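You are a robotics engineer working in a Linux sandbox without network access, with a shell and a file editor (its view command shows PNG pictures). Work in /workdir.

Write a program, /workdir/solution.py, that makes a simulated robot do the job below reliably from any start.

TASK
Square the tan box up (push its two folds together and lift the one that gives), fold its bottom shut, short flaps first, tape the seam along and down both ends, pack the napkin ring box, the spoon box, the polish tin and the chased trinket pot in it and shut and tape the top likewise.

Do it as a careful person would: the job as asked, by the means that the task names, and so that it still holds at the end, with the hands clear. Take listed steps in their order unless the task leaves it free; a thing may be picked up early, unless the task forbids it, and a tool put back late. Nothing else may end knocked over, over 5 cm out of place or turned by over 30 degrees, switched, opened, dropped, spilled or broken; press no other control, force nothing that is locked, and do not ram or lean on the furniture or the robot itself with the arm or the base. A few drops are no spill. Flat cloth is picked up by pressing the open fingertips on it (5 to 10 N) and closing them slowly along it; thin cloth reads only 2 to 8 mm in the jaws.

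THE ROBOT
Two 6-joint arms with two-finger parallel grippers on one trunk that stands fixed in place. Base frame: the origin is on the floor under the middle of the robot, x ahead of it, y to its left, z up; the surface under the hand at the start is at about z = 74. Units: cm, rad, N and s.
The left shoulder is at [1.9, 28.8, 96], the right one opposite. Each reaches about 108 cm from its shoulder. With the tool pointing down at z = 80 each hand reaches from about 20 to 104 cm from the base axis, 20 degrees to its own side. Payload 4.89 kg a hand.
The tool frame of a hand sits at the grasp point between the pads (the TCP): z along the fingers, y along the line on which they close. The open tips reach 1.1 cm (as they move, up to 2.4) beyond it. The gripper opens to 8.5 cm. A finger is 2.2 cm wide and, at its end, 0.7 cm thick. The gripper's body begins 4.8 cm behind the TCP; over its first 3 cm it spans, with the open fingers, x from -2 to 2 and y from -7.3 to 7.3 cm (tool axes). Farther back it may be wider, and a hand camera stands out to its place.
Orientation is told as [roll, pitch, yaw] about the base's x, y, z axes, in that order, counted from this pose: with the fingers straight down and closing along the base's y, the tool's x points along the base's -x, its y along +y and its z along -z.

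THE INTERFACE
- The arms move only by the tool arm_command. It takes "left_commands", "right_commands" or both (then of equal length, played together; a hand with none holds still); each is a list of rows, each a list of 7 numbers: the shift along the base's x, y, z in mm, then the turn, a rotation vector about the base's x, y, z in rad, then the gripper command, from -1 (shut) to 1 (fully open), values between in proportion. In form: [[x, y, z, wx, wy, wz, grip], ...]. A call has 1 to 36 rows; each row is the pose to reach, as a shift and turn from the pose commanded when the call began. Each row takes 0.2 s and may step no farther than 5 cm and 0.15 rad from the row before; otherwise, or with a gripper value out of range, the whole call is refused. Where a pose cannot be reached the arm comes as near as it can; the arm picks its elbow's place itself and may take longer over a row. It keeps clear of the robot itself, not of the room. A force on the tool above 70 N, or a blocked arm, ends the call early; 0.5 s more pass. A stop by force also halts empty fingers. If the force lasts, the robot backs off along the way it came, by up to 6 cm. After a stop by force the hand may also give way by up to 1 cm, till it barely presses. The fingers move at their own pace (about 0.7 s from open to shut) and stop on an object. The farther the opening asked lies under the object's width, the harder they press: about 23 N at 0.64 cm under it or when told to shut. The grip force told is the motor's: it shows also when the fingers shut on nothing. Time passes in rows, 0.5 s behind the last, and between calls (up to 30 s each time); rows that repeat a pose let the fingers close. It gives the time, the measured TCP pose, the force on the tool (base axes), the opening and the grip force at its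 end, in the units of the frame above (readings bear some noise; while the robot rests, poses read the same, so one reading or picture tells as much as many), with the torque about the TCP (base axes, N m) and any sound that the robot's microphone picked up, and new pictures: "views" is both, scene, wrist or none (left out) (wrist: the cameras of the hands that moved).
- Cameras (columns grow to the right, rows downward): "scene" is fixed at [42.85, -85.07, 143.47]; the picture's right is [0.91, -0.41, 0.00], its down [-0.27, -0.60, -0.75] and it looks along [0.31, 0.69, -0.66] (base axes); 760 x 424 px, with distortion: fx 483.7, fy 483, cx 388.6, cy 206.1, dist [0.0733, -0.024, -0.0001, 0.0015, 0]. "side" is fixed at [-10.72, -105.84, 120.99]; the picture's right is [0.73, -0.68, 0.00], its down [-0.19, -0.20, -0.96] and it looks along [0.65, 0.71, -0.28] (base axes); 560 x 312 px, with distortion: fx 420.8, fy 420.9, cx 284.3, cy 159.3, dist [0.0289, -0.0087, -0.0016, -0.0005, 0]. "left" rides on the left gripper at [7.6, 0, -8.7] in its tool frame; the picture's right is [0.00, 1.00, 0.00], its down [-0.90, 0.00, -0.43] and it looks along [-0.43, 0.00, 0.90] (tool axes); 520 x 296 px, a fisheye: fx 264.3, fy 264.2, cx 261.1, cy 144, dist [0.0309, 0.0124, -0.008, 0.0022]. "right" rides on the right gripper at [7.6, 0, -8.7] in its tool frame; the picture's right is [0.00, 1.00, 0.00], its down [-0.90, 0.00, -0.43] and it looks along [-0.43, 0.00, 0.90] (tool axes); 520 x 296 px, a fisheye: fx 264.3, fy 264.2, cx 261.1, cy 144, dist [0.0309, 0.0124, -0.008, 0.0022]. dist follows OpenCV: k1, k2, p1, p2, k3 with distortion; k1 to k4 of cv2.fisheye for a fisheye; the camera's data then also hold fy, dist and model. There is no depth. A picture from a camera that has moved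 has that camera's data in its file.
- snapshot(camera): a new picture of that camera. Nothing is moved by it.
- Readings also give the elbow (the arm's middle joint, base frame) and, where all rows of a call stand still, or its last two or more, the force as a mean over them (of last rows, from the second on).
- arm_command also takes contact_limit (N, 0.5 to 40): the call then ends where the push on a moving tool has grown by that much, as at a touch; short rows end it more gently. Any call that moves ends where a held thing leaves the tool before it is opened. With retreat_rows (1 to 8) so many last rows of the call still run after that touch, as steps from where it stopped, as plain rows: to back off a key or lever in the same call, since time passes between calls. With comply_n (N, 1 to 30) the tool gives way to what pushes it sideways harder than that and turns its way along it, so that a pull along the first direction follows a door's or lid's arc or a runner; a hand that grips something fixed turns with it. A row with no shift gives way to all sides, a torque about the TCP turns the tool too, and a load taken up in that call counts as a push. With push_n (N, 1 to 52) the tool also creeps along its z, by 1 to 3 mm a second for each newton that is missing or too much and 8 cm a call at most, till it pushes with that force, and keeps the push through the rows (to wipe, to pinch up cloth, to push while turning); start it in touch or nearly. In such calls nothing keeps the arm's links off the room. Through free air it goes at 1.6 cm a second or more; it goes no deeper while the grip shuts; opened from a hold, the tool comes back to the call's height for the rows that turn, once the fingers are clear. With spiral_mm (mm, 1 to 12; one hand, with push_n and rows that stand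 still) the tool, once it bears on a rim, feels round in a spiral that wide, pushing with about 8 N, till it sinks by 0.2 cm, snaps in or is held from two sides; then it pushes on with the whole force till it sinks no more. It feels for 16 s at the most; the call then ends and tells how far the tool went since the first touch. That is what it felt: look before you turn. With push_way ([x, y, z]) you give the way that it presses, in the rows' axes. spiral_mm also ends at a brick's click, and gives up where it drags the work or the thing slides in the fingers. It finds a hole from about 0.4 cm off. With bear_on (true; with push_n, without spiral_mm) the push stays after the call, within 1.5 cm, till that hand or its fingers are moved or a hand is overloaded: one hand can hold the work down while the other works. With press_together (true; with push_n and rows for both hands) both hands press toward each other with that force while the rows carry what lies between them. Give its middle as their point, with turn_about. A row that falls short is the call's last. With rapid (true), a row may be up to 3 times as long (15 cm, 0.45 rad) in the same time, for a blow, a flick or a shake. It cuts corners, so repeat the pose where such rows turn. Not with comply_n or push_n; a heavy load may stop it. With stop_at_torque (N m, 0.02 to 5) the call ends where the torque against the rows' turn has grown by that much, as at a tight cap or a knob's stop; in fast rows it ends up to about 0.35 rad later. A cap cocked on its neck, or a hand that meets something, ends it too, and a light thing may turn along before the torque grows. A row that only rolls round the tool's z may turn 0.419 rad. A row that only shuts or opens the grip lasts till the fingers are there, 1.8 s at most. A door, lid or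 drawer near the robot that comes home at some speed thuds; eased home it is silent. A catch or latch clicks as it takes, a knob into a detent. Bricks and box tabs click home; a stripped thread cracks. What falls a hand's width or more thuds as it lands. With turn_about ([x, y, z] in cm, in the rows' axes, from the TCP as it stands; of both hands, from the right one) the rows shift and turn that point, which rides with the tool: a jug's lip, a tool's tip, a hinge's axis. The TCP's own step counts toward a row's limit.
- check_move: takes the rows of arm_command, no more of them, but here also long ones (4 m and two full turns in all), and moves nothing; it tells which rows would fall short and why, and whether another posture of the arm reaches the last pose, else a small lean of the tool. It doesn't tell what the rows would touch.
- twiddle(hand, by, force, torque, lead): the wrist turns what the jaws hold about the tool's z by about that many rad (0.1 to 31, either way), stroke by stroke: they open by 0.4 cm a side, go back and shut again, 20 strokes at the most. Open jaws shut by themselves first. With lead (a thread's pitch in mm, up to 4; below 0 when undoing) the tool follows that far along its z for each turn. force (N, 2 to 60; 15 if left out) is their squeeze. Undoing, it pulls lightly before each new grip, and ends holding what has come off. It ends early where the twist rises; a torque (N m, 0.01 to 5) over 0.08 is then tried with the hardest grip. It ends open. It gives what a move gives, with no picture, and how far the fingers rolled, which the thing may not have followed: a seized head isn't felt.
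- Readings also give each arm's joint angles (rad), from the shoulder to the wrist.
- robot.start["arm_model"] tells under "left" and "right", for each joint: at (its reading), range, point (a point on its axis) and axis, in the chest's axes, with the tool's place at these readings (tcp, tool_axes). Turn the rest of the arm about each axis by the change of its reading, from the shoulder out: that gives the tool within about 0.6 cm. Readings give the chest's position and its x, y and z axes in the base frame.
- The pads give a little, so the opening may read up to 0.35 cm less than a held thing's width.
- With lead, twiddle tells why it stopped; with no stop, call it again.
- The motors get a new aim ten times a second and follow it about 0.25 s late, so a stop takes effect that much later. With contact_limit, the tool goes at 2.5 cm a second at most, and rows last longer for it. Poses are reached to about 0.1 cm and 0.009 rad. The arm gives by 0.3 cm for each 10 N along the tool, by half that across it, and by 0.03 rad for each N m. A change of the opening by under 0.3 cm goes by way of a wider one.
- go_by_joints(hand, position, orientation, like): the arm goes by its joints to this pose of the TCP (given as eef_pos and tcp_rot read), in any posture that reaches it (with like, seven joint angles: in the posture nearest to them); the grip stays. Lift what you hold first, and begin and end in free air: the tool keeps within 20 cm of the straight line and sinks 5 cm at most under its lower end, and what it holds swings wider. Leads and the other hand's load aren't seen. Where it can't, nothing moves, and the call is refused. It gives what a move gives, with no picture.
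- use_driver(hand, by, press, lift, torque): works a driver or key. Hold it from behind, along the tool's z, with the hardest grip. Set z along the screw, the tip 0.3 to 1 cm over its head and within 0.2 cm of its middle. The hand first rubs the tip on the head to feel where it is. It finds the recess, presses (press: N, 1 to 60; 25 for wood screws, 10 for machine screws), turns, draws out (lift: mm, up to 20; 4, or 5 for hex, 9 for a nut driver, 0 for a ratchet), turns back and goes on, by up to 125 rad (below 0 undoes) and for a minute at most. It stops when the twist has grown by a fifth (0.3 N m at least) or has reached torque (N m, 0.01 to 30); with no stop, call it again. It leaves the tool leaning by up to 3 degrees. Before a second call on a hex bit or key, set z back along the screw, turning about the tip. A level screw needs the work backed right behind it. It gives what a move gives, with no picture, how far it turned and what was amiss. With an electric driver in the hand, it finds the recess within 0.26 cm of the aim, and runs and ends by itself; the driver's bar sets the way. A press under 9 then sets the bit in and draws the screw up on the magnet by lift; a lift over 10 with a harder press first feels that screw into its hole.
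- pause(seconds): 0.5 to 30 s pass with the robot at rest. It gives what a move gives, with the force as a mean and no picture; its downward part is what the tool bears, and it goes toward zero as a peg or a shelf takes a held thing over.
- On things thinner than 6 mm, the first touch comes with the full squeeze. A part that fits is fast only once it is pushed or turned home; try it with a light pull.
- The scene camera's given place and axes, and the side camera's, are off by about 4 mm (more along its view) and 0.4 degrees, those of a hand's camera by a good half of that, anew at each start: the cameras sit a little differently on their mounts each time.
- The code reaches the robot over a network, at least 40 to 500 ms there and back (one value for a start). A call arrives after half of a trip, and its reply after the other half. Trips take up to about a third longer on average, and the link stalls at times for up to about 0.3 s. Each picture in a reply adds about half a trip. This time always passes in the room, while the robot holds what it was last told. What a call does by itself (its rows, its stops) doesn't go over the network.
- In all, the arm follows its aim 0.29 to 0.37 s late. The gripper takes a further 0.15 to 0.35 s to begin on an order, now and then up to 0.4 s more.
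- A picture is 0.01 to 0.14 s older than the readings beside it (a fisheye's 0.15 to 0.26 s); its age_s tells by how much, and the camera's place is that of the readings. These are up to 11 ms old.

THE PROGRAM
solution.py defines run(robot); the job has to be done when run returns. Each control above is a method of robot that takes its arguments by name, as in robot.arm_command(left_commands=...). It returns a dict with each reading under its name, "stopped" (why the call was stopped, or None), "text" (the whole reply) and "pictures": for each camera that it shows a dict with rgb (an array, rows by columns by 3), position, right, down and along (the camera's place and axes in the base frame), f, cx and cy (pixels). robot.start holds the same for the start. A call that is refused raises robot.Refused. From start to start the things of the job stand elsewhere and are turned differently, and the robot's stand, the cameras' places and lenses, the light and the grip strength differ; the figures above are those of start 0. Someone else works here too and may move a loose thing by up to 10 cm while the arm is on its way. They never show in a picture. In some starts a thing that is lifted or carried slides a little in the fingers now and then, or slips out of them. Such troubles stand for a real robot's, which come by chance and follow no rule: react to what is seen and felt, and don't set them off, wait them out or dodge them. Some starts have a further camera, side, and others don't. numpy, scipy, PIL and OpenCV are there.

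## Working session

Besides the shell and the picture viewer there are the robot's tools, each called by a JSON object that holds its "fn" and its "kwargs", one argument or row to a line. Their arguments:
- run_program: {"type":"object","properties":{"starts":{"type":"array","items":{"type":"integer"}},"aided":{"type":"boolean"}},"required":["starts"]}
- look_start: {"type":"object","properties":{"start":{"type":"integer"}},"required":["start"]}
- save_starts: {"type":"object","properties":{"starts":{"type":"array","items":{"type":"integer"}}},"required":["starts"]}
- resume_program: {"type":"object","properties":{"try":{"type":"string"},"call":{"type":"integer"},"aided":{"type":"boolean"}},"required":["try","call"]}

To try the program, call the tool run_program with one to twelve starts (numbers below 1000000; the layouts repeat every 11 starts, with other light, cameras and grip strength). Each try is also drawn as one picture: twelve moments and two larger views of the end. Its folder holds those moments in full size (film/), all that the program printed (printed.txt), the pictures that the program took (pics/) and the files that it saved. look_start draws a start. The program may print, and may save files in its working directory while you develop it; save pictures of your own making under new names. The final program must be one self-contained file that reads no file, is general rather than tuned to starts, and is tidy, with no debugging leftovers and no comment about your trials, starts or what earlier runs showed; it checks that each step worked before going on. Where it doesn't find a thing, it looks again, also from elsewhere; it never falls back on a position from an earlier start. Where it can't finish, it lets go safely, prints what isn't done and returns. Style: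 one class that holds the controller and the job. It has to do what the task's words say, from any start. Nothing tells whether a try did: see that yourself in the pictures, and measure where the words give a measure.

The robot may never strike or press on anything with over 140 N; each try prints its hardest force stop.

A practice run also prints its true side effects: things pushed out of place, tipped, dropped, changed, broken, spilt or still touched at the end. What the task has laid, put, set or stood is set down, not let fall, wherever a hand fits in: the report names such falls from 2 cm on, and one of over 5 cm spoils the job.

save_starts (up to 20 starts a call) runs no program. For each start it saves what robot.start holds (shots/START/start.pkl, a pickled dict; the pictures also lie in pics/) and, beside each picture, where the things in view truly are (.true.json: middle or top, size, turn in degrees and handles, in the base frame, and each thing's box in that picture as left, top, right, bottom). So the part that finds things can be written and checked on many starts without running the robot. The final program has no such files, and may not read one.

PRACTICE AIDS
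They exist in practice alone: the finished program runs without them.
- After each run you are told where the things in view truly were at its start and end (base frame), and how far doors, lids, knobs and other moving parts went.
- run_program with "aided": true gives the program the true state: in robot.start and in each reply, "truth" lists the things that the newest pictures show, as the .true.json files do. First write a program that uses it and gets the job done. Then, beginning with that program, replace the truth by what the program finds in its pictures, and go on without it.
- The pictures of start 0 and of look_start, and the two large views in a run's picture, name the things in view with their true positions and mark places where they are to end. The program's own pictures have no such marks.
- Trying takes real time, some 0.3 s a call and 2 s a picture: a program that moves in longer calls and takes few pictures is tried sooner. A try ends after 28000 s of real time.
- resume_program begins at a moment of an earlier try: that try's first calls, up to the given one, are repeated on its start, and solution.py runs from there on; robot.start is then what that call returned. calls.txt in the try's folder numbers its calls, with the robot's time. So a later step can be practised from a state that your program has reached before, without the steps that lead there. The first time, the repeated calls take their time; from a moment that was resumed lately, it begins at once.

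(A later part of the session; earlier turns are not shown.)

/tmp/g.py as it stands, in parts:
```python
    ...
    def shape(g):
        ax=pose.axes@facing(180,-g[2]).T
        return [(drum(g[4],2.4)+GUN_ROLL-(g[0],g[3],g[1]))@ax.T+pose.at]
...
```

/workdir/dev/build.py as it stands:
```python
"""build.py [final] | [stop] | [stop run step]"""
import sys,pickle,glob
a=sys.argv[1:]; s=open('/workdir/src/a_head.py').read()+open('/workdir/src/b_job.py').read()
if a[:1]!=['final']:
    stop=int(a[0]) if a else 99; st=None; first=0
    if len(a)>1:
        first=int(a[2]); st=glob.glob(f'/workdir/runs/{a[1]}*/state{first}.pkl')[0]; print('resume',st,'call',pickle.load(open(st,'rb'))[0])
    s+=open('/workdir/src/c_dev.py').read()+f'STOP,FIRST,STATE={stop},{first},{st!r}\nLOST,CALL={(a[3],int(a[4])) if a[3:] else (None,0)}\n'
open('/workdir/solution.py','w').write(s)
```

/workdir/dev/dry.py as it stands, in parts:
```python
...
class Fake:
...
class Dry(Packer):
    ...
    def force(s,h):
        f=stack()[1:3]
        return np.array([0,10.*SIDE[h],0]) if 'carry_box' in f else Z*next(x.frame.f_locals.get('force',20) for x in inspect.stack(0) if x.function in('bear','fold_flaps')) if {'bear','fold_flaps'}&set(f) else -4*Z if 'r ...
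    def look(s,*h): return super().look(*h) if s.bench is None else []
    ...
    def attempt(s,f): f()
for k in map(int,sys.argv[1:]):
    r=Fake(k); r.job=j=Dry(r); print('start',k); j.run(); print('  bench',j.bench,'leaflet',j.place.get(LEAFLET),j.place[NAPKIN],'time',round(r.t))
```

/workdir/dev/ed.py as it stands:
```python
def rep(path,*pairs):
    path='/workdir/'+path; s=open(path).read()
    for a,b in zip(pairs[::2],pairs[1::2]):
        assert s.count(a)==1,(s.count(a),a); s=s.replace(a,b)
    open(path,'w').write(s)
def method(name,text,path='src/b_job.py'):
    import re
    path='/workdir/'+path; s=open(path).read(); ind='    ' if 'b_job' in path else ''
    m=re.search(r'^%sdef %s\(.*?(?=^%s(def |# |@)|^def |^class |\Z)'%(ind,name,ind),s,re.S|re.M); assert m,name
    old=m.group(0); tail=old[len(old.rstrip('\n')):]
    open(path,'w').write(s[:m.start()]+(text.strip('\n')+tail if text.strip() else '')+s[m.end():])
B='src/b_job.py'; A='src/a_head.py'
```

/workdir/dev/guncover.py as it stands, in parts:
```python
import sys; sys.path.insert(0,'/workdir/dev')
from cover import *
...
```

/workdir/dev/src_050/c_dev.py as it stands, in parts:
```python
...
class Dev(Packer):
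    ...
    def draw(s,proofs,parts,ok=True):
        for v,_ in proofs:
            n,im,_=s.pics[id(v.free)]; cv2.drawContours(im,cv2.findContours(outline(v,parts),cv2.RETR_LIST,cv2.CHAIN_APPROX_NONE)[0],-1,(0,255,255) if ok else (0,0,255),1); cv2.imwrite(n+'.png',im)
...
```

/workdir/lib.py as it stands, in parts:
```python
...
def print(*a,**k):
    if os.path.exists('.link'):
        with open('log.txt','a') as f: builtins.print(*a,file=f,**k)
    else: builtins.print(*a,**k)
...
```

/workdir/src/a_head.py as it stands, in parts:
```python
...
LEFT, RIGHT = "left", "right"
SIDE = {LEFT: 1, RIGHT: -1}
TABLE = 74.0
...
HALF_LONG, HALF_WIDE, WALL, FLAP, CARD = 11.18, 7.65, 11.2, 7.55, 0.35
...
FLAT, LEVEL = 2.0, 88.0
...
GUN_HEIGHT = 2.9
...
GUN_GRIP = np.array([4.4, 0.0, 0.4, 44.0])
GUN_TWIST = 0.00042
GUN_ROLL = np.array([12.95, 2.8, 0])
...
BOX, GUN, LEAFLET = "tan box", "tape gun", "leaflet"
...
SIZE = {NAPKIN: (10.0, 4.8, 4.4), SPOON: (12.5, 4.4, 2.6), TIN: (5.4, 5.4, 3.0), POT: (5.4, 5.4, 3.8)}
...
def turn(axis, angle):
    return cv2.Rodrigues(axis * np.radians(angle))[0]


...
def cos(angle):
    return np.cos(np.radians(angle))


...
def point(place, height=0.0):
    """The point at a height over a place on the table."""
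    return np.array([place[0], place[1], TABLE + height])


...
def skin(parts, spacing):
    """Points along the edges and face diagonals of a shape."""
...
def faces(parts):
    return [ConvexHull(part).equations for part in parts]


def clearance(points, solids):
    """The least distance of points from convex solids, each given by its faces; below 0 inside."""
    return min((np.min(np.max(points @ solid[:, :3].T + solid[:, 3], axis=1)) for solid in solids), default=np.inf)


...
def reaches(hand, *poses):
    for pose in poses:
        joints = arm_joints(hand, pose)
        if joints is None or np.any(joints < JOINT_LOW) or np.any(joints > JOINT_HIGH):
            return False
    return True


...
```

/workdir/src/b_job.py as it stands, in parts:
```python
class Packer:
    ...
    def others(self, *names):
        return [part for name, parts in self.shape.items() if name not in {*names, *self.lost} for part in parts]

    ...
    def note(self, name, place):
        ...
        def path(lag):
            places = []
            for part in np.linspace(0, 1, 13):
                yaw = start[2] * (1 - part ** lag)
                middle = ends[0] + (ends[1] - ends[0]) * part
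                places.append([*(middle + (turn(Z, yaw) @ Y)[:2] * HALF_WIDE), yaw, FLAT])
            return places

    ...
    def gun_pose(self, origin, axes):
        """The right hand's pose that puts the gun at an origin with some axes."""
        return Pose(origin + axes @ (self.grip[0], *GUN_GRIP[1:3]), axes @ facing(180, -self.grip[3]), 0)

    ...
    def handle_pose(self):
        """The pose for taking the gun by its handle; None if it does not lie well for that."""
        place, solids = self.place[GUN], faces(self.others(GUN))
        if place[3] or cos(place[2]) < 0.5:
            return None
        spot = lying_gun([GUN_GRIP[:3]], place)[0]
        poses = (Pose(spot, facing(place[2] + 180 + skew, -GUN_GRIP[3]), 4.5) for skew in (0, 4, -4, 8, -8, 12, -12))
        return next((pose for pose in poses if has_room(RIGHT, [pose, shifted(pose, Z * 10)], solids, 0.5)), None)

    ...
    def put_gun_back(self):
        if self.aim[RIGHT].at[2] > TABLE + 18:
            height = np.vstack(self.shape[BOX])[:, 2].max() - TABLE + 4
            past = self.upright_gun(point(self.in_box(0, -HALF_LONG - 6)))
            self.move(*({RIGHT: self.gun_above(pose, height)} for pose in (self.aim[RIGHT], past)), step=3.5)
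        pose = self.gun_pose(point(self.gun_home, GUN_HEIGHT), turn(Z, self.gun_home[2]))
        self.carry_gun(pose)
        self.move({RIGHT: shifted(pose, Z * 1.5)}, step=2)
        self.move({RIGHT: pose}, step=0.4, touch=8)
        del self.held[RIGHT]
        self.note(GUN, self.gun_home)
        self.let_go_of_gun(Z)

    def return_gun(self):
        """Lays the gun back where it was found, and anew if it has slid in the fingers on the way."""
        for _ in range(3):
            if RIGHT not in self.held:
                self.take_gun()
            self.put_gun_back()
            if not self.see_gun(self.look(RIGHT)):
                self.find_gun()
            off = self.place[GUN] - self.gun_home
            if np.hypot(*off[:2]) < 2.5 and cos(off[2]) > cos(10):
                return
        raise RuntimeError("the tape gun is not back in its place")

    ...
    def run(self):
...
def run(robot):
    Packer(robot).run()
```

```bash
cd /workdir && python3 - <<'EOF'
s=open('dev/dry.py').read()
s=s[:s.index('for k in map(int,sys.argv')]
s+='''class Rand(Dry):
    """a made-up layout on a real start's table"""
    def survey(s):
        super().survey(); R=np.random.default_rng(s.seed); U=R.uniform; edge=s.bench[0]-13; s.place={}; s.shape={}
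        def put(name,draw,least):
            for _ in range(2000):
                s.note(name,draw()); pts=skin(s.shape[name],2.); pts=pts[pts[:,2]<TABLE+7]*(1,1,0)+Z*(TABLE+.3)
                flat=faces([np.vstack([p*(1,1,0)+Z*TABLE,p*(1,1,0)+Z*(TABLE+1)]) for p in s.others(name)])
                if clearance(pts,flat)>least and pts[:,0].min()>edge-2: return
            raise SystemExit('no layout')
        def carton():
            yaw=U(-55,55); m=np.array([U(76,85),U(-36,-9)]); return [*(m+(turn(Z,yaw)@Y)[:2]*HALF_WIDE),yaw,FLAT]
        put(BOX,carton,0); ys=np.vstack(s.shape[BOX])[:,1]
        put(LEAFLET,lambda:[U(107,122),U(-36,-8),U(-7,7)],1)
        put(GUN,lambda:[U(68,84),ys.min()-U(3,18),U(-20,38),0],3)
        for n in SIZE: put(n,lambda:[U(61,102),ys.max()+U(-2,30),U(-180,180)],3.5)
        s.gun_home=s.place[GUN]; s.bench[1]=max(-7.,max(p[:,1].max() for p in s.shape[GUN])+31)
        print('  ',{k[:5]:v.round(0).tolist() for k,v in s.place.items()},s.bench)
for k in map(int,sys.argv[1:]):
    r=Fake(k%11); r.job=j=(Dry if k<11 else Rand)(r); j.seed=k; print('start',k); j.run(); print('  time',round(r.t),flush=True)
'''
open('dev/dry.py','w').write(s)
EOF
time (timeout 560 python3 dev/dry.py $(seq 100 119) > /tmp/r1.txt 2>&1 & timeout 560 python3 dev/dry.py $(seq 120 139) > /tmp/r2.txt 2>&1; wait); grep -c "is packed" /tmp/r?.txt; cat /tmp/r1.txt /tmp/r2.txt | grep -E "^start|WARN|Stopped|Error|layout" | cut -c1-150 | awk '/^start/{s=$2;next}{print s,$0}' | head -70
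```

```text
/tmp/r1.txt:0
/tmp/r2.txt:0
100 Stopped, because the hands do not get hold of the box. Not done: lay the box on its side, stand it top up, pack the chased trinket pot, pack the spoon
101 Stopped, because the hands do not get hold of the box. Not done: lay the box on its side, stand it top up, pack the chased trinket pot, pack the spoon
102    WARN rlim 0.03 tape/return_gun/put_gun_back/carry_gun [ 88. -54.  82.] [-0.34  0.88  1.57  3.21  1.46  3.03]
102    WARN rlim 0.03 tape/return_gun/put_gun_back [ 88. -54.  79.] [-0.34  0.95  1.56  3.27  1.46  3.03]
102    WARN rlim 0.03 tape/return_gun/put_gun_back/let_go_of_gun [ 88. -54.  77.] [-0.34  0.97  1.55  3.29  1.46  3.03]
102 Stopped, because the hands do not get hold of the box. Not done: lay the box on its side, stand it top up, pack the chased trinket pot, pack the spoon
103 Stopped, because the hands do not get hold of the box. Not done: lay the box on its side, stand it top up, pack the chased trinket pot, pack the spoon
104 Stopped, because the hands do not get hold of the box. Not done: lay the box on its side, stand it top up, pack the chased trinket pot, pack the spoon
105 Stopped, because the hands do not get hold of the box. Not done: lay the box on its side, stand it top up, pack the chased trinket pot, pack the spoon
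106 Stopped, because the hands do not get hold of the box. Not done: lay the box on its side, stand it top up, pack the chased trinket pot, pack the spoon
107 Stopped, because the hands do not get hold of the box. Not done: lay the box on its side, stand it top up, pack the chased trinket pot, pack the spoon
108 Stopped, because the hands do not get hold of the box. Not done: lay the box on its side, stand it top up, pack the chased trinket pot, pack the spoon
109 Stopped, because the hands do not get hold of the box. Not done: lay the box on its side, stand it top up, pack the chased trinket pot, pack the spoon
110 Stopped, because the hands do not get hold of the box. Not done: lay the box on its side, stand it top up, pack the chased trinket pot, pack the spoon
111 Stopped, because the hands do not get hold of the box. Not done: lay the box on its side, stand it top up, pack the chased trinket pot, pack the spoon
112 Stopped, because the hands do not get hold of the box. Not done: lay the box on its side, stand it top up, pack the chased trinket pot, pack the spoon
113 Stopped, because the hands do not get hold of the box. Not done: lay the box on its side, stand it top up, pack the chased trinket pot, pack the spoon
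114    WARN rlim -0.03 tape/return_gun/put_gun_back/carry_gun [ 74. -48.  82.] [-0.27  0.7   2.03  3.49  1.62 -3.09]
114    WARN rlim -0.03 tape/return_gun/put_gun_back [ 74. -48.  81.] [-0.27  0.74  2.02  3.53  1.62 -3.09]
114    WARN rlim -0.03 tape/return_gun/put_gun_back/let_go_of_gun [ 74. -48.  77.] [-0.27  0.82  2.01  3.59  1.62 -3.09]
114    WARN rlim -0.03 tape/find_box/search/travel [ 74. -48. 102.] [-0.27  0.29  1.94  3.01  1.62 -3.09]
114 Stopped, because the hands do not get hold of the box. Not done: lay the box on its side, stand it top up, pack the chased trinket pot, pack the spoon
115 Stopped, because the hands do not get hold of the box. Not done: lay the box on its side, stand it top up, pack the chased trinket pot, pack the spoon
116    WARN rlim -0.08 tape/return_gun/put_gun_back/carry_gun [ 80. -42.  82.] [-0.18  0.76  1.85  3.38  1.56  3.13]
116    WARN rlim -0.08 tape/return_gun/put_gun_back [ 80. -42.  79.] [-0.18  0.84  1.84  3.45  1.56  3.13]
116    WARN rlim -0.08 tape/return_gun/put_gun_back/let_go_of_gun [ 80. -42.  77.] [-0.18  0.87  1.83  3.47  1.56  3.13]
116    WARN rlim -0.08 tape/find_box/search/travel [ 80. -42.  91.] [-0.18  0.59  1.84  3.2   1.56  3.13]
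116 Stopped, because the hands do not get hold of the box. Not done: lay the box on its side, stand it top up, pack the chased trinket pot, pack the spoon
117 Stopped, because the hands do not get hold of the box. Not done: lay the box on its side, stand it top up, pack the chased trinket pot, pack the spoon
118 Stopped, because the hands do not get hold of the box. Not done: lay the box on its side, stand it top up, pack the chased trinket pot, pack the spoon
119 Stopped, because the hands do not get hold of the box. Not done: lay the box on its side, stand it top up, pack the chased trinket pot, pack the spoon
120    WARN rlim -0.00 tape/return_gun/put_gun_back/carry_gun [ 78. -55.  82.] [-0.39  0.75  1.9   3.41  1.49  3.06]
120    WARN rlim -0.00 tape/return_gun/put_gun_back [ 78. -55.  79.] [-0.39  0.82  1.89  3.47  1.49  3.06]
120    WARN rlim -0.00 tape/return_gun/put_gun_back/let_go_of_gun [ 78. -55.  77.] [-0.39  0.86  1.88  3.5   1.49  3.06]
120 Stopped, because the hands do not get hold of the box. Not done: lay the box on its side, stand it top up, pack the chased trinket pot, pack the spoon
121    WARN rlim -0.01 tape/return_gun/put_gun_back/carry_gun [ 79. -45.  82.] [-0.25  0.75  1.88  3.4   1.49  3.06]
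121    WARN rlim -0.01 tape/return_gun/put_gun_back [ 79. -45.  79.] [-0.25  0.83  1.87  3.47  1.49  3.06]
121    WARN rlim -0.01 tape/return_gun/put_gun_back/let_go_of_gun [ 79. -45.  77.] [-0.25  0.86  1.87  3.49  1.49  3.06]
121    WARN rlim -0.01 tape/find_box/search/travel [ 79. -45.  91.] [-0.25  0.57  1.88  3.22  1.49  3.06]
121 Stopped, because the hands do not get hold of the box. Not done: lay the box on its side, stand it top up, pack the chased trinket pot, pack the spoon
122 Stopped, because the hands do not get hold of the box. Not done: lay the box on its side, stand it top up, pack the chased trinket pot, pack the spoon
123 Stopped, because the hands do not get hold of the box. Not done: lay the box on its side, stand it top up, pack the chased trinket pot, pack the spoon
124    WARN rlim -0.08 tape/return_gun/put_gun_back/carry_gun [ 78. -42.  82.] [-0.18  0.74  1.92  3.43  1.58 -3.14]
124    WARN rlim -0.08 tape/return_gun/put_gun_back [ 78. -42.  81.] [-0.18  0.77  1.92  3.46  1.58 -3.14]
124    WARN rlim -0.08 tape/return_gun/put_gun_back/let_go_of_gun [ 78. -42.  77.] [-0.18  0.85  1.91  3.52  1.58 -3.14]
124    WARN rlim -0.08 tape/find_box/search/travel [ 78. -42. 102.] [-0.18  0.36  1.84  2.98  1.58 -3.14]
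124 Stopped, because the hands do not get hold of the box. Not done: lay the box on its side, stand it top up, pack the chased trinket pot, pack the spoon
125 Stopped, because the hands do not get hold of the box. Not done: lay the box on its side, stand it top up, pack the chased trinket pot, pack the spoon
126 Stopped, because the hands do not get hold of the box. Not done: lay the box on its side, stand it top up, pack the chased trinket pot, pack the spoon
127 Stopped, because the hands do not get hold of the box. Not done: lay the box on its side, stand it top up, pack the chased trinket pot, pack the spoon
128 Stopped, because the hands do not get hold of the box. Not done: lay the box on its side, stand it top up, pack the chased trinket pot, pack the spoon
129 Stopped, because the hands do not get hold of the box. Not done: lay the box on its side, stand it top up, pack the chased trinket pot, pack the spoon
130 Stopped, because the hands do not get hold of the box. Not done: lay the box on its side, stand it top up, pack the chased trinket pot, pack the spoon
131 Stopped, because the hands do not get hold of the box. Not done: lay the box on its side, stand it top up, pack the chased trinket pot, pack the spoon
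132 Stopped, because the hands do not get hold of the box. Not done: lay the box on its side, stand it top up, pack the chased trinket pot, pack the spoon
133 Stopped, because the hands do not get hold of the box. Not done: lay the box on its side, stand it top up, pack the chased trinket pot, pack the spoon
134 Stopped, because the hands do not get hold of the box. Not done: lay the box on its side, stand it top up, pack the chased trinket pot, pack the spoon
135    WARN rlim -0.07 tape/return_gun/put_gun_back/carry_gun [ 82. -44.  82.] [-0.21  0.78  1.81  3.36  1.55  3.12]
135    WARN rlim -0.07 tape/return_gun/put_gun_back [ 82. -44.  79.] [-0.21  0.86  1.8   3.42  1.55  3.12]
135    WARN rlim -0.07 tape/return_gun/put_gun_back/let_go_of_gun [ 82. -44.  77.] [-0.21  0.89  1.79  3.45  1.55  3.12]
135    WARN rlim -0.07 tape/find_box/search/travel [ 82. -44.  91.] [-0.21  0.61  1.8   3.18  1.55  3.12]
135 Stopped, because the hands do not get hold of the box. Not done: lay the box on its side, stand it top up, pack the chased trinket pot, pack the spoon
136 Stopped, because the hands do not get hold of the box. Not done: lay the box on its side, stand it top up, pack the chased trinket pot, pack the spoon
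137 Stopped, because the hands do not get hold of the box. Not done: lay the box on its side, stand it top up, pack the chased trinket pot, pack the spoon
138    WARN ltab 1.07 clear_bench/park/park/put_aside/set_down [91. 36. 76.]
138    WARN ltab 1.47 park/park/put_aside/withdraw/follow [91. 36. 76.]
138 Stopped, because the hands do not get hold of the box. Not done: lay the box on its side, stand it top up, pack the chased trinket pot, pack the spoon
139 Stopped, because the hands do not get hold of the box. Not done: lay the box on its side, stand it top up, pack the chased trinket pot, pack the spoon
real	1m41.800s
user	3m17.925s
sys	0m1.063s
```

```bash
cd /workdir && python3 - <<'EOF'
import sys; sys.path.insert(0,'/workdir/dev')
from ed import *
rep('dev/dry.py','10.*SIDE[h]','13.*SIDE[h]')
rep(A,'GUN_TWIST = ','GUN_SKEWS = (0, 4, -4, 8, -8, 12, -12)\nGUN_TWIST = ')
rep(B,'for skew in (0, 4, -4, 8, -8, 12, -12))','for skew in GUN_SKEWS)',
'''        pose = self.gun_pose(point(self.gun_home, GUN_HEIGHT), turn(Z, self.gun_home[2]))
''','''        poses = [self.gun_pose(point(self.gun_home, GUN_HEIGHT), turn(Z, self.gun_home[2] + skew)) for skew in GUN_SKEWS]
        pose = next((pose for pose in poses if reaches(RIGHT, pose)), poses[0])
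''','cos(off[2]) > cos(10)','cos(off[2]) > cos(15)')
EOF
grep -h -m1 "SEE tape gun" runs/051*/log.txt | cut -c1-60
time (timeout 560 python3 dev/dry.py $(seq 100 139) > /tmp/r1.txt 2>&1 & timeout 560 python3 dev/dry.py $(seq 140 179) > /tmp/r2.txt 2>&1; wait); grep -c "is packed" /tmp/r?.txt; cat /tmp/r1.txt /tmp/r2.txt | grep -E "^start|WARN|Stopped|Error|layout" | cut -c1-120 | awk '/^start/{s=$2;n=0;next}n++<2||/Stopped/{print s,$0}' | head -50
```

```text
   SEE tape gun [ 76.66 -61.06   2.32   0.  ] c=0.80 
   SEE tape gun [ 74.04 -50.48   1.65   0.  ] c=0.81 
   SEE tape gun [ 82.22 -56.27  35.34   0.  ] c=0.84 
   SEE tape gun [ 72.97 -55.54  13.91   0.  ] c=0.81 
   SEE tape gun [ 78.07 -56.39  19.1    0.  ] c=0.80 
   SEE tape gun [ 73.32 -45.53  15.8    0.  ] c=0.81 
   SEE tape gun [ 69.95 -47.2    9.07   0.  ] c=0.83 
   SEE tape gun [ 76.59 -69.1   -1.13   0.  ] c=0.80 
   SEE tape gun [ 74.77 -57.05   9.15   0.  ] c=0.78 
   SEE tape gun [ 74.42 -52.69  24.83   0.  ] c=0.84 
   SEE tape gun [ 81.22 -71.55  21.2    0.  ] c=0.81 
/tmp/r1.txt:40
/tmp/r2.txt:40
138    WARN ltab 1.07 clear_bench/park/park/put_aside/set_down [91. 36. 76.]
138    WARN ltab 1.47 park/park/put_aside/withdraw/follow [91. 36. 76.]
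160    WARN ltab 1.07 clear_bench/park/park/put_aside/set_down [91. 28. 76.]
160    WARN ltab 1.47 park/park/put_aside/withdraw/follow [91. 28. 76.]
real	4m51.876s
user	9m37.876s
sys	0m1.839s
```

```bash
cd /workdir && python3 dev/build.py
```

```text
(no output)
```

{"fn": "run_program", "kwargs": {
  "starts": [45,46,47,48,49,50,51,52,53,54,55]
}}

```text
start 45: the program ran to its end; ended at 893 s after 357 calls; force stops 0; side effects: none; picture: runs/052_start45/film.png
truly, at the start (base frame, cm): tan box middle [83.5, -14.6, 74.2], turned -118.0 degrees; napkin ring box middle [99.3, 14.8, 76.2], turned -109.0 degrees; tan box inside top [79.1, -12.3, 81.8], turned -118.0 degrees; spoon box middle [87.9, 10.0, 75.3], turned 91.0 degrees; polish tin middle [73.2, 10.1, 75.5], turned -179.0 degrees; chased trinket pot middle [69.4, 23.0, 75.9], turned -63.0 degrees; tan box back bottom flap middle [68.2, -23.4, 75.1], turned to 0.0 degrees (shut 90.0, open 0.0); tan box right bottom flap middle [66.8, -26.7, 74.4], turned to -0.0 degrees (shut 90.0, open 0.0); tan box right wall middle [74.8, -31.0, 74.4], turned to 2.0 degrees (shut 90.0, open 0.0); tan box back wall middle [76.4, -27.8, 75.1], turned to 178.0 degrees (shut 90.0, open 0.0); tan box front bottom flap middle [75.2, -10.2, 74.2], turned to 0.0 degrees (shut 90.0, open 0.0); tan box left bottom flap middle [77.2, -7.3, 74.8], turned to 0.0 degrees (shut 90.0, open 0.0)
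truly, at the end (base frame, cm): tan box middle [78.8, -5.0, 79.7], turned -36.0 degrees; napkin ring box middle [72.1, -14.3, 76.9], turned -36.0 degrees; tan box inside top [74.3, -11.2, 74.8], turned -36.0 degrees; spoon box middle [77.3, -9.1, 76.0], turned 141.0 degrees; polish tin middle [69.4, -4.7, 76.2], turned -34.0 degrees; chased trinket pot middle [78.8, -18.1, 76.6], turned -101.0 degrees; tan box left top flap middle [68.2, -6.8, 84.9], turned to 90.1 degrees (shut 90.0, open 0.0); tan box right top flap middle [80.1, -15.5, 84.9], turned to 90.1 degrees (shut 90.0, open 0.0); tan box left wall middle [65.2, -4.5, 79.7], turned to 90.8 degrees (shut 90.0, open 0.0); tan box back top flap middle [71.8, -14.2, 85.3], turned to 90.2 degrees (shut 90.0, open 0.0); tan box front top flap middle [76.5, -8.1, 85.3], turned to 90.3 degrees (shut 90.0, open 0.0); tan box right wall middle [83.1, -17.8, 79.7], turned to 90.8 degrees (shut 90.0, open 0.0); tan box back wall middle [69.5, -17.2, 79.7], turned to 89.2 degrees (shut 90.0, open 0.0); tan box left bottom flap middle [68.2, -6.8, 74.5], turned to 89.7 degrees (shut 90.0, open 0.0); tan box right bottom flap middle [80.1, -15.5, 74.5], turned to 89.7 degrees (shut 90.0, open 0.0); tan box back bottom flap middle [71.8, -14.2, 74.2], turned to 90.0 degrees (shut 90.0, open 0.0)
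truly, parts that move: tan box back bottom flap turns from 90 (shut) to 0 (open) degrees: 0 at the start, 0 to 90.6 on the way, 90 at the end; tan box right bottom flap turns from 90 (shut) to 0 (open) degrees: -0 at the start, -0 to 155.5 on the way, 89.7 at the end; tan box right wall turns from 90 (shut) to 0 (open) degrees: 2 at the start, 2 to 135 on the way, 90.8 at the end; tan box back wall turns from 90 (shut) to 0 (open) degrees: 178 at the start, 45 to 178 on the way, 89.2 at the end; tan box front bottom flap turns from 90 (shut) to 0 (open) degrees: 0 at the start, -0.1 to 90.6 on the way, 90 at the end; tan box left bottom flap turns from 90 (shut) to 0 (open) degrees: 0 at the start, 0 to 158.5 on the way, 89.7 at the end; tan box left wall turns from 90 (shut) to 0 (open) degrees: 2 at the start, 2 to 135 on the way, 90.8 at the end; tan box left top flap turns from 90 (shut) to 0 (open) degrees: 0 at the start, 0 to 146.5 on the way, 90.1 at the end
The box is packed, and taped at the bottom and the top.

start 46: the program ran to its end; ended at 879 s after 354 calls; force stops 0; side effects: none; picture: runs/052_start46/film.png
truly, at the start (base frame, cm): tan box middle [76.2, -15.9, 74.2], turned -63.0 degrees; napkin ring box middle [97.4, 17.2, 76.2], turned -14.0 degrees; tan box inside top [71.8, -18.2, 81.8], turned -63.0 degrees; spoon box middle [77.5, 10.2, 75.3], turned 76.0 degrees; polish tin middle [80.0, 22.8, 75.5], turned -150.0 degrees; chased trinket pot middle [64.7, 12.9, 75.9], turned 100.0 degrees; tan box back bottom flap middle [74.8, -33.5, 75.1], turned to 0.0 degrees (shut 90.0, open 0.0); tan box right bottom flap middle [76.8, -36.5, 74.4], turned to -0.0 degrees (shut 90.0, open 0.0); tan box back wall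 middle [83.1, -29.2, 75.1], turned to 178.0 degrees (shut 90.0, open 0.0); tan box front bottom flap middle [67.9, -20.2, 74.2], turned to 0.0 degrees (shut 90.0, open 0.0); blue tape gun middle [83.6, -48.0, 76.9], turned 3.0 degrees; tan box right wall middle [84.8, -32.4, 74.4], turned to 2.0 degrees (shut 90.0, open 0.0); tan box left bottom flap middle [66.6, -16.9, 74.8], turned to 0.0 degrees (shut 90.0, open 0.0); tan box left wall middle [74.6, -12.8, 74.8], turned to 2.0 degrees (shut 90.0, open 0.0); tan box back top flap middle [91.5, -24.9, 75.1], turned to 0.0 degrees (shut 90.0, open 0.0); tan box right top flap middle [92.7, -28.2, 74.4], turned to -0.0 degrees (shut 90.0, open 0.0)
truly, at the end (base frame, cm): tan box middle [77.9, -4.8, 79.7], turned -38.0 degrees; napkin ring box middle [70.2, -13.6, 76.9], turned -38.0 degrees; tan box inside top [73.2, -10.8, 74.8], turned -38.0 degrees; spoon box middle [78.4, -11.7, 76.0], turned -41.0 degrees; polish tin middle [68.7, -4.6, 76.2], turned -8.0 degrees; chased trinket pot middle [77.4, -17.7, 76.6], turned 78.0 degrees; tan box left top flap middle [67.3, -6.4, 84.8], turned to 91.2 degrees (shut 90.0, open 0.0); tan box right top flap middle [79.0, -15.3, 84.8], turned to 91.1 degrees (shut 90.0, open 0.0); tan box left wall middle [64.3, -4.0, 79.7], turned to 90.3 degrees (shut 90.0, open 0.0); tan box front top flap middle [75.5, -7.8, 85.3], turned to 90.4 degrees (shut 90.0, open 0.0); tan box back top flap middle [70.8, -13.9, 85.3], turned to 90.3 degrees (shut 90.0, open 0.0); tan box right wall middle [82.0, -17.6, 79.7], turned to 90.3 degrees (shut 90.0, open 0.0); tan box back wall middle [68.4, -16.9, 79.7], turned to 89.7 degrees (shut 90.0, open 0.0); blue tape gun middle [84.2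, -48.2, 76.9], turned 2.0 degrees; tan box left bottom flap middle [67.3, -6.4, 74.5], turned to 89.7 degrees (shut 90.0, open 0.0); tan box right bottom flap middle [79.0, -15.3, 74.5], turned to 89.7 degrees (shut 90.0, open 0.0)
truly, parts that move: tan box back bottom flap turns from 90 (shut) to 0 (open) degrees: 0 at the start, 0 to 90.8 on the way, 90 at the end; tan box right bottom flap turns from 90 (shut) to 0 (open) degrees: -0 at the start, -0 to 150.9 on the way, 89.7 at the end; tan box back wall turns from 90 (shut) to 0 (open) degrees: 178 at the start, 45 to 178 on the way, 89.7 at the end; tan box front bottom flap turns from 90 (shut) to 0 (open) degrees: 0 at the start, -0.1 to 90.8 on the way, 90 at the end; tan box right wall turns from 90 (shut) to 0 (open) degrees: 2 at the start, 2 to 135 on the way, 90.3 at the end; tan box left bottom flap turns from 90 (shut) to 0 (open) degrees: 0 at the start, 0 to 164.9 on the way, 89.7 at the end; tan box left wall turns from 90 (shut) to 0 (open) degrees: 2 at the start, 2 to 135 on the way, 90.3 at the end; tan box back top flap turns from 90 (shut) to 0 (open) degrees: 0 at the start, 0 to 90.4 on the way, 90.3 at the end
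The box is packed, and taped at the bottom and the top.

start 47: the program ran to its end; ended at 859 s after 344 calls; force stops 0; side effects: none; picture: runs/052_start47/film.png
truly, at the start (base frame, cm): napkin ring box middle [81.2, 19.5, 76.2], turned 54.0 degrees; tan box inside top [83.3, -6.5, 81.8], turned -122.0 degrees; spoon box middle [91.8, 17.1, 75.3], turned -88.0 degrees; polish tin middle [68.7, 10.0, 75.5], turned -118.0 degrees; chased trinket pot middle [68.4, 20.8, 75.9], turned -155.0 degrees; tan box back bottom flap middle [71.6, -16.9, 75.1], turned to 0.0 degrees (shut 90.0, open 0.0); tan box right bottom flap middle [70.0, -20.0, 74.4], turned to -0.0 degrees (shut 90.0, open 0.0); tan box right wall middle [77.6, -24.8, 74.4], turned to 2.0 degrees (shut 90.0, open 0.0); tan box back wall middle [79.5, -21.9, 75.1], turned to 178.0 degrees (shut 90.0, open 0.0); tan box front bottom flap middle [79.5, -4.2, 74.2], turned to 0.0 degrees (shut 90.0, open 0.0); tan box left bottom flap middle [81.7, -1.4, 74.8], turned to 0.0 degrees (shut 90.0, open 0.0); tan box right top flap middle [85.2, -29.6, 74.4], turned to -0.0 degrees (shut 90.0, open 0.0); tan box back top flap middle [87.4, -26.9, 75.1], turned to 0.0 degrees (shut 90.0, open 0.0)
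truly, at the end (base frame, cm): tan box middle [78.4, -5.2, 79.7], turned -37.0 degrees; napkin ring box middle [71.6, -13.8, 76.9], turned 143.0 degrees; tan box inside top [73.8, -11.4, 74.8], turned -37.0 degrees; spoon box middle [77.3, -10.0, 76.0], turned 139.0 degrees; polish tin middle [69.4, -5.4, 76.2], turned 26.0 degrees; chased trinket pot middle [78.0, -18.3, 76.6], turned 167.0 degrees; tan box left top flap middle [67.6, -6.9, 84.9], turned to 90.0 degrees (shut 90.0, open 0.0); tan box right top flap middle [79.6, -15.5, 84.9], turned to 90.0 degrees (shut 90.0, open 0.0); tan box left wall middle [64.7, -4.5, 79.7], turned to 91.9 degrees (shut 90.0, open 0.0); tan box back top flap middle [71.1, -14.1, 85.3], turned to 90.2 degrees (shut 90.0, open 0.0); tan box front top flap middle [76.1, -8.3, 85.3], turned to 90.3 degrees (shut 90.0, open 0.0); tan box right wall middle [82.6, -17.9, 79.7], turned to 91.9 degrees (shut 90.0, open 0.0); tan box back wall middle [68.8, -17.2, 79.7], turned to 88.1 degrees (shut 90.0, open 0.0); blue tape gun middle [88.0, -49.7, 76.9], turned 34.0 degrees; tan box left bottom flap middle [67.6, -6.9, 74.5], turned to 89.7 degrees (shut 90.0, open 0.0); tan box right bottom flap middle [79.6, -15.5, 74.5], turned to 89.7 degrees (shut 90.0, open 0.0)
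truly, parts that move: tan box back bottom flap turns from 90 (shut) to 0 (open) degrees: 0 at the start, 0 to 90.4 on the way, 90 at the end; tan box right bottom flap turns from 90 (shut) to 0 (open) degrees: -0 at the start, -0 to 161 on the way, 89.7 at the end; tan box right wall turns from 90 (shut) to 0 (open) degrees: 2 at the start, 2 to 135 on the way, 91.9 at the end; tan box back wall turns from 90 (shut) to 0 (open) degrees: 178 at the start, 45 to 178 on the way, 88.1 at the end; tan box front bottom flap turns from 90 (shut) to 0 (open) degrees: 0 at the start, -0.1 to 90.5 on the way, 90 at the end; tan box left bottom flap turns from 90 (shut) to 0 (open) degrees: 0 at the start, 0 to 152.4 on the way, 89.7 at the end; tan box right top flap turns from 90 (shut) to 0 (open) degrees: -0 at the start, -0 to 146.6 on the way, 90 at the end; tan box back top flap turns from 90 (shut) to 0 (open) degrees: 0 at the start, -0.1 to 90.3 on the way, 90.2 at the end
The box is packed, and taped at the bottom and the top.

start 48: the program ran to its end; ended at 836 s after 346 calls; force stops 0; side effects: none; picture: runs/052_start48/film.png
truly, at the start (base frame, cm): tan box middle [82.6, -3.9, 74.2], turned -107.0 degrees; napkin ring box middle [77.7, 18.2, 76.2], turned -89.0 degrees; tan box inside top [77.9, -2.5, 81.8], turned -107.0 degrees; spoon box middle [65.4, 17.3, 75.3], turned 19.0 degrees; polish tin middle [65.0, 3.7, 75.5], turned -10.0 degrees; chased trinket pot middle [71.6, 30.6, 75.9], turned 97.0 degrees; tan box back bottom flap middle [69.3, -15.5, 75.1], turned to 0.0 degrees (shut 90.0, open 0.0); tan box right bottom flap middle [68.6, -19.0, 74.4], turned to -0.0 degrees (shut 90.0, open 0.0); tan box back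 wall middle [78.3, -18.3, 75.1], turned to 178.0 degrees (shut 90.0, open 0.0); tan box right wall middle [77.2, -21.7, 74.4], turned to 2.0 degrees (shut 90.0, open 0.0); tan box front bottom flap middle [73.7, -1.2, 74.2], turned to 0.0 degrees (shut 90.0, open 0.0); tan box left bottom flap middle [75.1, 2.0, 74.8], turned to 0.0 degrees (shut 90.0, open 0.0); tan box back top flap middle [87.2, -21.0, 75.1], turned to 0.0 degrees (shut 90.0, open 0.0); tan box right top flap middle [85.8, -24.3, 74.4], turned to -0.0 degrees (shut 90.0, open 0.0); tan box left wall middle [83.7, -0.6, 74.8], turned to 2.0 degrees (shut 90.0, open 0.0); tan box front top flap middle [91.6, -6.7, 74.2], turned to 0.0 degrees (shut 90.0, open 0.0)
truly, at the end (base frame, cm): tan box middle [78.0, -4.7, 79.7], turned -37.0 degrees; napkin ring box middle [70.4, -13.1, 76.9], turned 142.0 degrees; tan box inside top [73.4, -10.8, 74.8], turned -37.0 degrees; spoon box middle [77.2, -10.0, 76.0], turned -44.0 degrees; polish tin middle [68.4, -4.2, 76.2], turned 134.0 degrees; chased trinket pot middle [77.6, -18.1, 76.6], turned 61.0 degrees; tan box left top flap middle [67.5, -6.4, 84.9], turned to 90.5 degrees (shut 90.0, open 0.0); tan box right top flap middle [79.2, -15.3, 84.9], turned to 90.4 degrees (shut 90.0, open 0.0); tan box left wall middle [64.5, -4.1, 79.7], turned to 89.9 degrees (shut 90.0, open 0.0); tan box front top flap middle [75.7, -7.8, 85.3], turned to 90.3 degrees (shut 90.0, open 0.0); tan box back top flap middle [71.0, -13.9, 85.3], turned to 90.2 degrees (shut 90.0, open 0.0); tan box right wall middle [82.2, -17.7, 79.7], turned to 89.9 degrees (shut 90.0, open 0.0); tan box back wall middle [68.7, -17.0, 79.7], turned to 90.1 degrees (shut 90.0,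 open 0.0); tan box left bottom flap middle [67.5, -6.4, 74.5], turned to 89.7 degrees (shut 90.0, open 0.0); blue tape gun middle [81.8, -51.9, 76.9], turned 14.0 degrees; tan box right bottom flap middle [79.2, -15.3, 74.5], turned to 89.7 degrees (shut 90.0, open 0.0)
truly, parts that move: tan box back bottom flap turns from 90 (shut) to 0 (open) degrees: 0 at the start, 0 to 90.7 on the way, 90 at the end; tan box right bottom flap turns from 90 (shut) to 0 (open) degrees: -0 at the start, -0 to 156 on the way, 89.7 at the end; tan box back wall turns from 90 (shut) to 0 (open) degrees: 178 at the start, 45 to 178 on the way, 90.1 at the end; tan box right wall turns from 90 (shut) to 0 (open) degrees: 2 at the start, 2 to 135 on the way, 89.9 at the end; tan box front bottom flap turns from 90 (shut) to 0 (open) degrees: 0 at the start, -0.1 to 90.7 on the way, 90 at the end; tan box left bottom flap turns from 90 (shut) to 0 (open) degrees: 0 at the start, 0 to 158.6 on the way, 89.7 at the end; tan box back top flap turns from 90 (shut) to 0 (open) degrees: 0 at the start, -0.2 to 90.4 on the way, 90.2 at the end; tan box right top flap turns from 90 (shut) to 0 (open) degrees: -0 at the start, -0 to 146.3 on the way, 90.4 at the end
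The box is packed, and taped at the bottom and the top.

start 49: the program ran to its end; ended at 1001 s after 389 calls; force stops 0; side effects: none; picture: runs/052_start49/film.png
truly, at the start (base frame, cm): tan box middle [73.5, -18.4, 74.2], turned -36.0 degrees; napkin ring box middle [94.5, 5.4, 76.2], turned 108.0 degrees; tan box inside top [70.6, -22.4, 81.8], turned -36.0 degrees; spoon box middle [79.8, 11.0, 75.3], turned -86.0 degrees; polish tin middle [61.4, -1.9, 75.5], turned 3.0 degrees; chased trinket pot middle [71.0, 13.1, 75.9], turned 80.0 degrees; tan box left bottom flap middle [65.4, -23.6, 74.8], turned to 0.0 degrees (shut 90.0, open 0.0); tan box front bottom flap middle [68.0, -26.0, 74.2], turned to 0.0 degrees (shut 90.0, open 0.0); tan box left wall middle [70.7, -16.3, 74.8], turned to 2.0 degrees (shut 90.0, open 0.0); tan box back bottom flap middle [80.1, -34.8, 75.1], turned to 0.0 degrees (shut 90.0, open 0.0); tan box left top flap middle [76.0, -9.0, 74.8], turned to 0.0 degrees (shut 90.0, open 0.0); tan box right bottom flap middle [83.2, -36.5, 74.4], turned to -0.0 degrees (shut 90.0, open 0.0); tan box front top flap middle [79.1, -10.8, 74.2], turned to 0.0 degrees (shut 90.0, open 0.0); tan box back wall middle [85.7, -27.2, 75.1], turned to 178.0 degrees (shut 90.0, open 0.0)
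truly, at the end (base frame, cm): tan box middle [77.9, -4.6, 79.7], turned -38.0 degrees; napkin ring box middle [70.4, -12.9, 76.9], turned -39.0 degrees; tan box inside top [73.2, -10.7, 74.8], turned -38.0 degrees; spoon box middle [76.5, -9.9, 76.0], turned -39.0 degrees; polish tin middle [68.3, -4.2, 76.2], turned 146.0 degrees; chased trinket pot middle [77.1, -17.8, 76.6], turned 57.0 degrees; tan box left top flap middle [67.5, -6.2, 84.8], turned to 91.4 degrees (shut 90.0, open 0.0); tan box right top flap middle [79.0, -15.4, 84.9], turned to 90.7 degrees (shut 90.0, open 0.0); tan box left wall middle [64.5, -3.9, 79.7], turned to 88.8 degrees (shut 90.0, open 0.0); tan box front top flap middle [75.5, -7.6, 85.3], turned to 90.4 degrees (shut 90.0, open 0.0); tan box back top flap middle [71.0, -13.9, 85.3], turned to 90.2 degrees (shut 90.0, open 0.0); tan box right wall middle [82.1, -17.7, 79.7], turned to 88.8 degrees (shut 90.0, open 0.0); tan box back wall middle [68.6, -16.9, 79.7], turned to 91.2 degrees (shut 90.0, open 0.0); tan box left bottom flap middle [67.5, -6.2, 74.5], turned to 89.7 degrees (shut 90.0, open 0.0); blue tape gun middle [86.1, -51.5, 76.9], turned 19.0 degrees; tan box right bottom flap middle [79.0, -15.4, 74.5], turned to 89.7 degrees (shut 90.0, open 0.0)
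truly, parts that move: tan box left bottom flap turns from 90 (shut) to 0 (open) degrees: 0 at the start, 0 to 159.1 on the way, 89.7 at the end; tan box front bottom flap turns from 90 (shut) to 0 (open) degrees: 0 at the start, -0.1 to 90.6 on the way, 90 at the end; tan box left wall turns from 90 (shut) to 0 (open) degrees: 2 at the start, 2 to 135 on the way, 88.8 at the end; tan box back bottom flap turns from 90 (shut) to 0 (open) degrees: 0 at the start, 0 to 90.5 on the way, 90 at the end; tan box left top flap turns from 90 (shut) to 0 (open) degrees: 0 at the start, 0 to 152.2 on the way, 91.4 at the end; tan box right bottom flap turns from 90 (shut) to 0 (open) degrees: -0 at the start, -0 to 154.4 on the way, 89.7 at the end; tan box front top flap turns from 90 (shut) to 0 (open) degrees: 0 at the start, 0 to 90.4 on the way, 90.4 at the end; tan box back wall turns from 90 (shut) to 0 (open) degrees: 178 at the start, 45 to 178 on the way, 91.2 at the end
Trying again, because the napkin ring box slipped out of the fingers.
The box is packed, and taped at the bottom and the top.

start 50: the program ran to its end; ended at 924 s after 368 calls; force stops 0; side effects: none; picture: runs/052_start50/film.png
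truly, at the start (base frame, cm): tan box middle [79.0, -7.2, 74.2], turned -78.0 degrees; napkin ring box middle [100.4, 13.7, 76.2], turned 139.0 degrees; tan box inside top [74.2, -8.2, 81.8], turned -78.0 degrees; spoon box middle [81.7, 13.2, 75.3], turned -80.0 degrees; polish tin middle [71.9, 16.9, 75.5], turned 34.0 degrees; chased trinket pot middle [63.8, 26.3, 75.9], turned 91.0 degrees; tan box back bottom flap middle [72.9, -23.8, 75.1], turned to 0.0 degrees (shut 90.0, open 0.0); tan box right bottom flap middle [74.0, -27.2, 74.4], turned to -0.0 degrees (shut 90.0, open 0.0); tan box back wall middle [82.1, -21.9, 75.1], turned to 178.0 degrees (shut 90.0, open 0.0); tan box front bottom flap middle [69.8, -9.1, 74.2], turned to 0.0 degrees (shut 90.0, open 0.0); tan box left bottom flap middle [69.5, -5.6, 74.8], turned to 0.0 degrees (shut 90.0, open 0.0); blue tape gun middle [81.8, -40.9, 76.9], turned 17.0 degrees; tan box left wall middle [78.3, -3.8, 74.8], turned to 2.0 degrees (shut 90.0, open 0.0); tan box back top flap middle [91.3, -19.9, 75.1], turned to 0.0 degrees (shut 90.0, open 0.0); tan box right top flap middle [91.6, -23.4, 74.4], turned to -0.0 degrees (shut 90.0, open 0.0); tan box front top flap middle [88.2, -5.3, 74.2], turned to 0.0 degrees (shut 90.0, open 0.0)
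truly, at the end (base frame, cm): tan box middle [77.9, -0.6, 79.7], turned -38.0 degrees; napkin ring box middle [69.9, -9.1, 76.9], turned 142.0 degrees; tan box inside top [73.2, -6.7, 74.8], turned -38.0 degrees; spoon box middle [77.0, -5.7, 76.0], turned -42.0 degrees; polish tin middle [68.2, -0.1, 76.2], turned 176.0 degrees; chased trinket pot middle [77.6, -13.7, 76.6], turned 51.0 degrees; tan box left top flap middle [67.3, -2.2, 84.9], turned to 90.2 degrees (shut 90.0, open 0.0); tan box right top flap middle [79.0, -11.2, 84.9], turned to 90.1 degrees (shut 90.0, open 0.0); tan box left wall middle [64.3, 0.1, 79.7], turned to 90.1 degrees (shut 90.0, open 0.0); tan box back top flap middle [70.8, -9.8, 85.3], turned to 90.1 degrees (shut 90.0, open 0.0); tan box front top flap middle [75.5, -3.7, 85.3], turned to 90.3 degrees (shut 90.0, open 0.0); tan box right wall middle [82.0, -13.5, 79.7], turned to 90.1 degrees (shut 90.0, open 0.0); blue tape gun middle [81.1, -41.2, 76.9], turned 15.0 degrees; tan box back wall middle [68.5, -12.8, 79.7], turned to 89.9 degrees (shut 90.0, open 0.0); tan box left bottom flap middle [67.3, -2.2, 74.5], turned to 89.7 degrees (shut 90.0, open 0.0); tan box right bottom flap middle [79.0, -11.2, 74.5], turned to 89.7 degrees (shut 90.0, open 0.0)
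truly, parts that move: tan box back bottom flap turns from 90 (shut) to 0 (open) degrees: 0 at the start, 0 to 90.8 on the way, 90 at the end; tan box right bottom flap turns from 90 (shut) to 0 (open) degrees: -0 at the start, -0 to 162.7 on the way, 89.7 at the end; tan box back wall turns from 90 (shut) to 0 (open) degrees: 178 at the start, 45 to 178 on the way, 89.9 at the end; tan box front bottom flap turns from 90 (shut) to 0 (open) degrees: 0 at the start, -0.1 to 90.8 on the way, 90 at the end; tan box left bottom flap turns from 90 (shut) to 0 (open) degrees: 0 at the start, 0 to 153 on the way, 89.7 at the end; tan box left wall turns from 90 (shut) to 0 (open) degrees: 2 at the start, 2 to 135 on the way, 90.1 at the end; tan box back top flap turns from 90 (shut) to 0 (open) degrees: 0 at the start, 0 to 90.3 on the way, 90.1 at the end; tan box right top flap turns from 90 (shut) to 0 (open) degrees: -0 at the start, -0 to 146.3 on the way, 90.1 at the end
The box is packed, and taped at the bottom and the top.

start 51: the program ran to its end; ended at 777 s after 322 calls; force stops 0; side effects: none; picture: runs/052_start51/film.png
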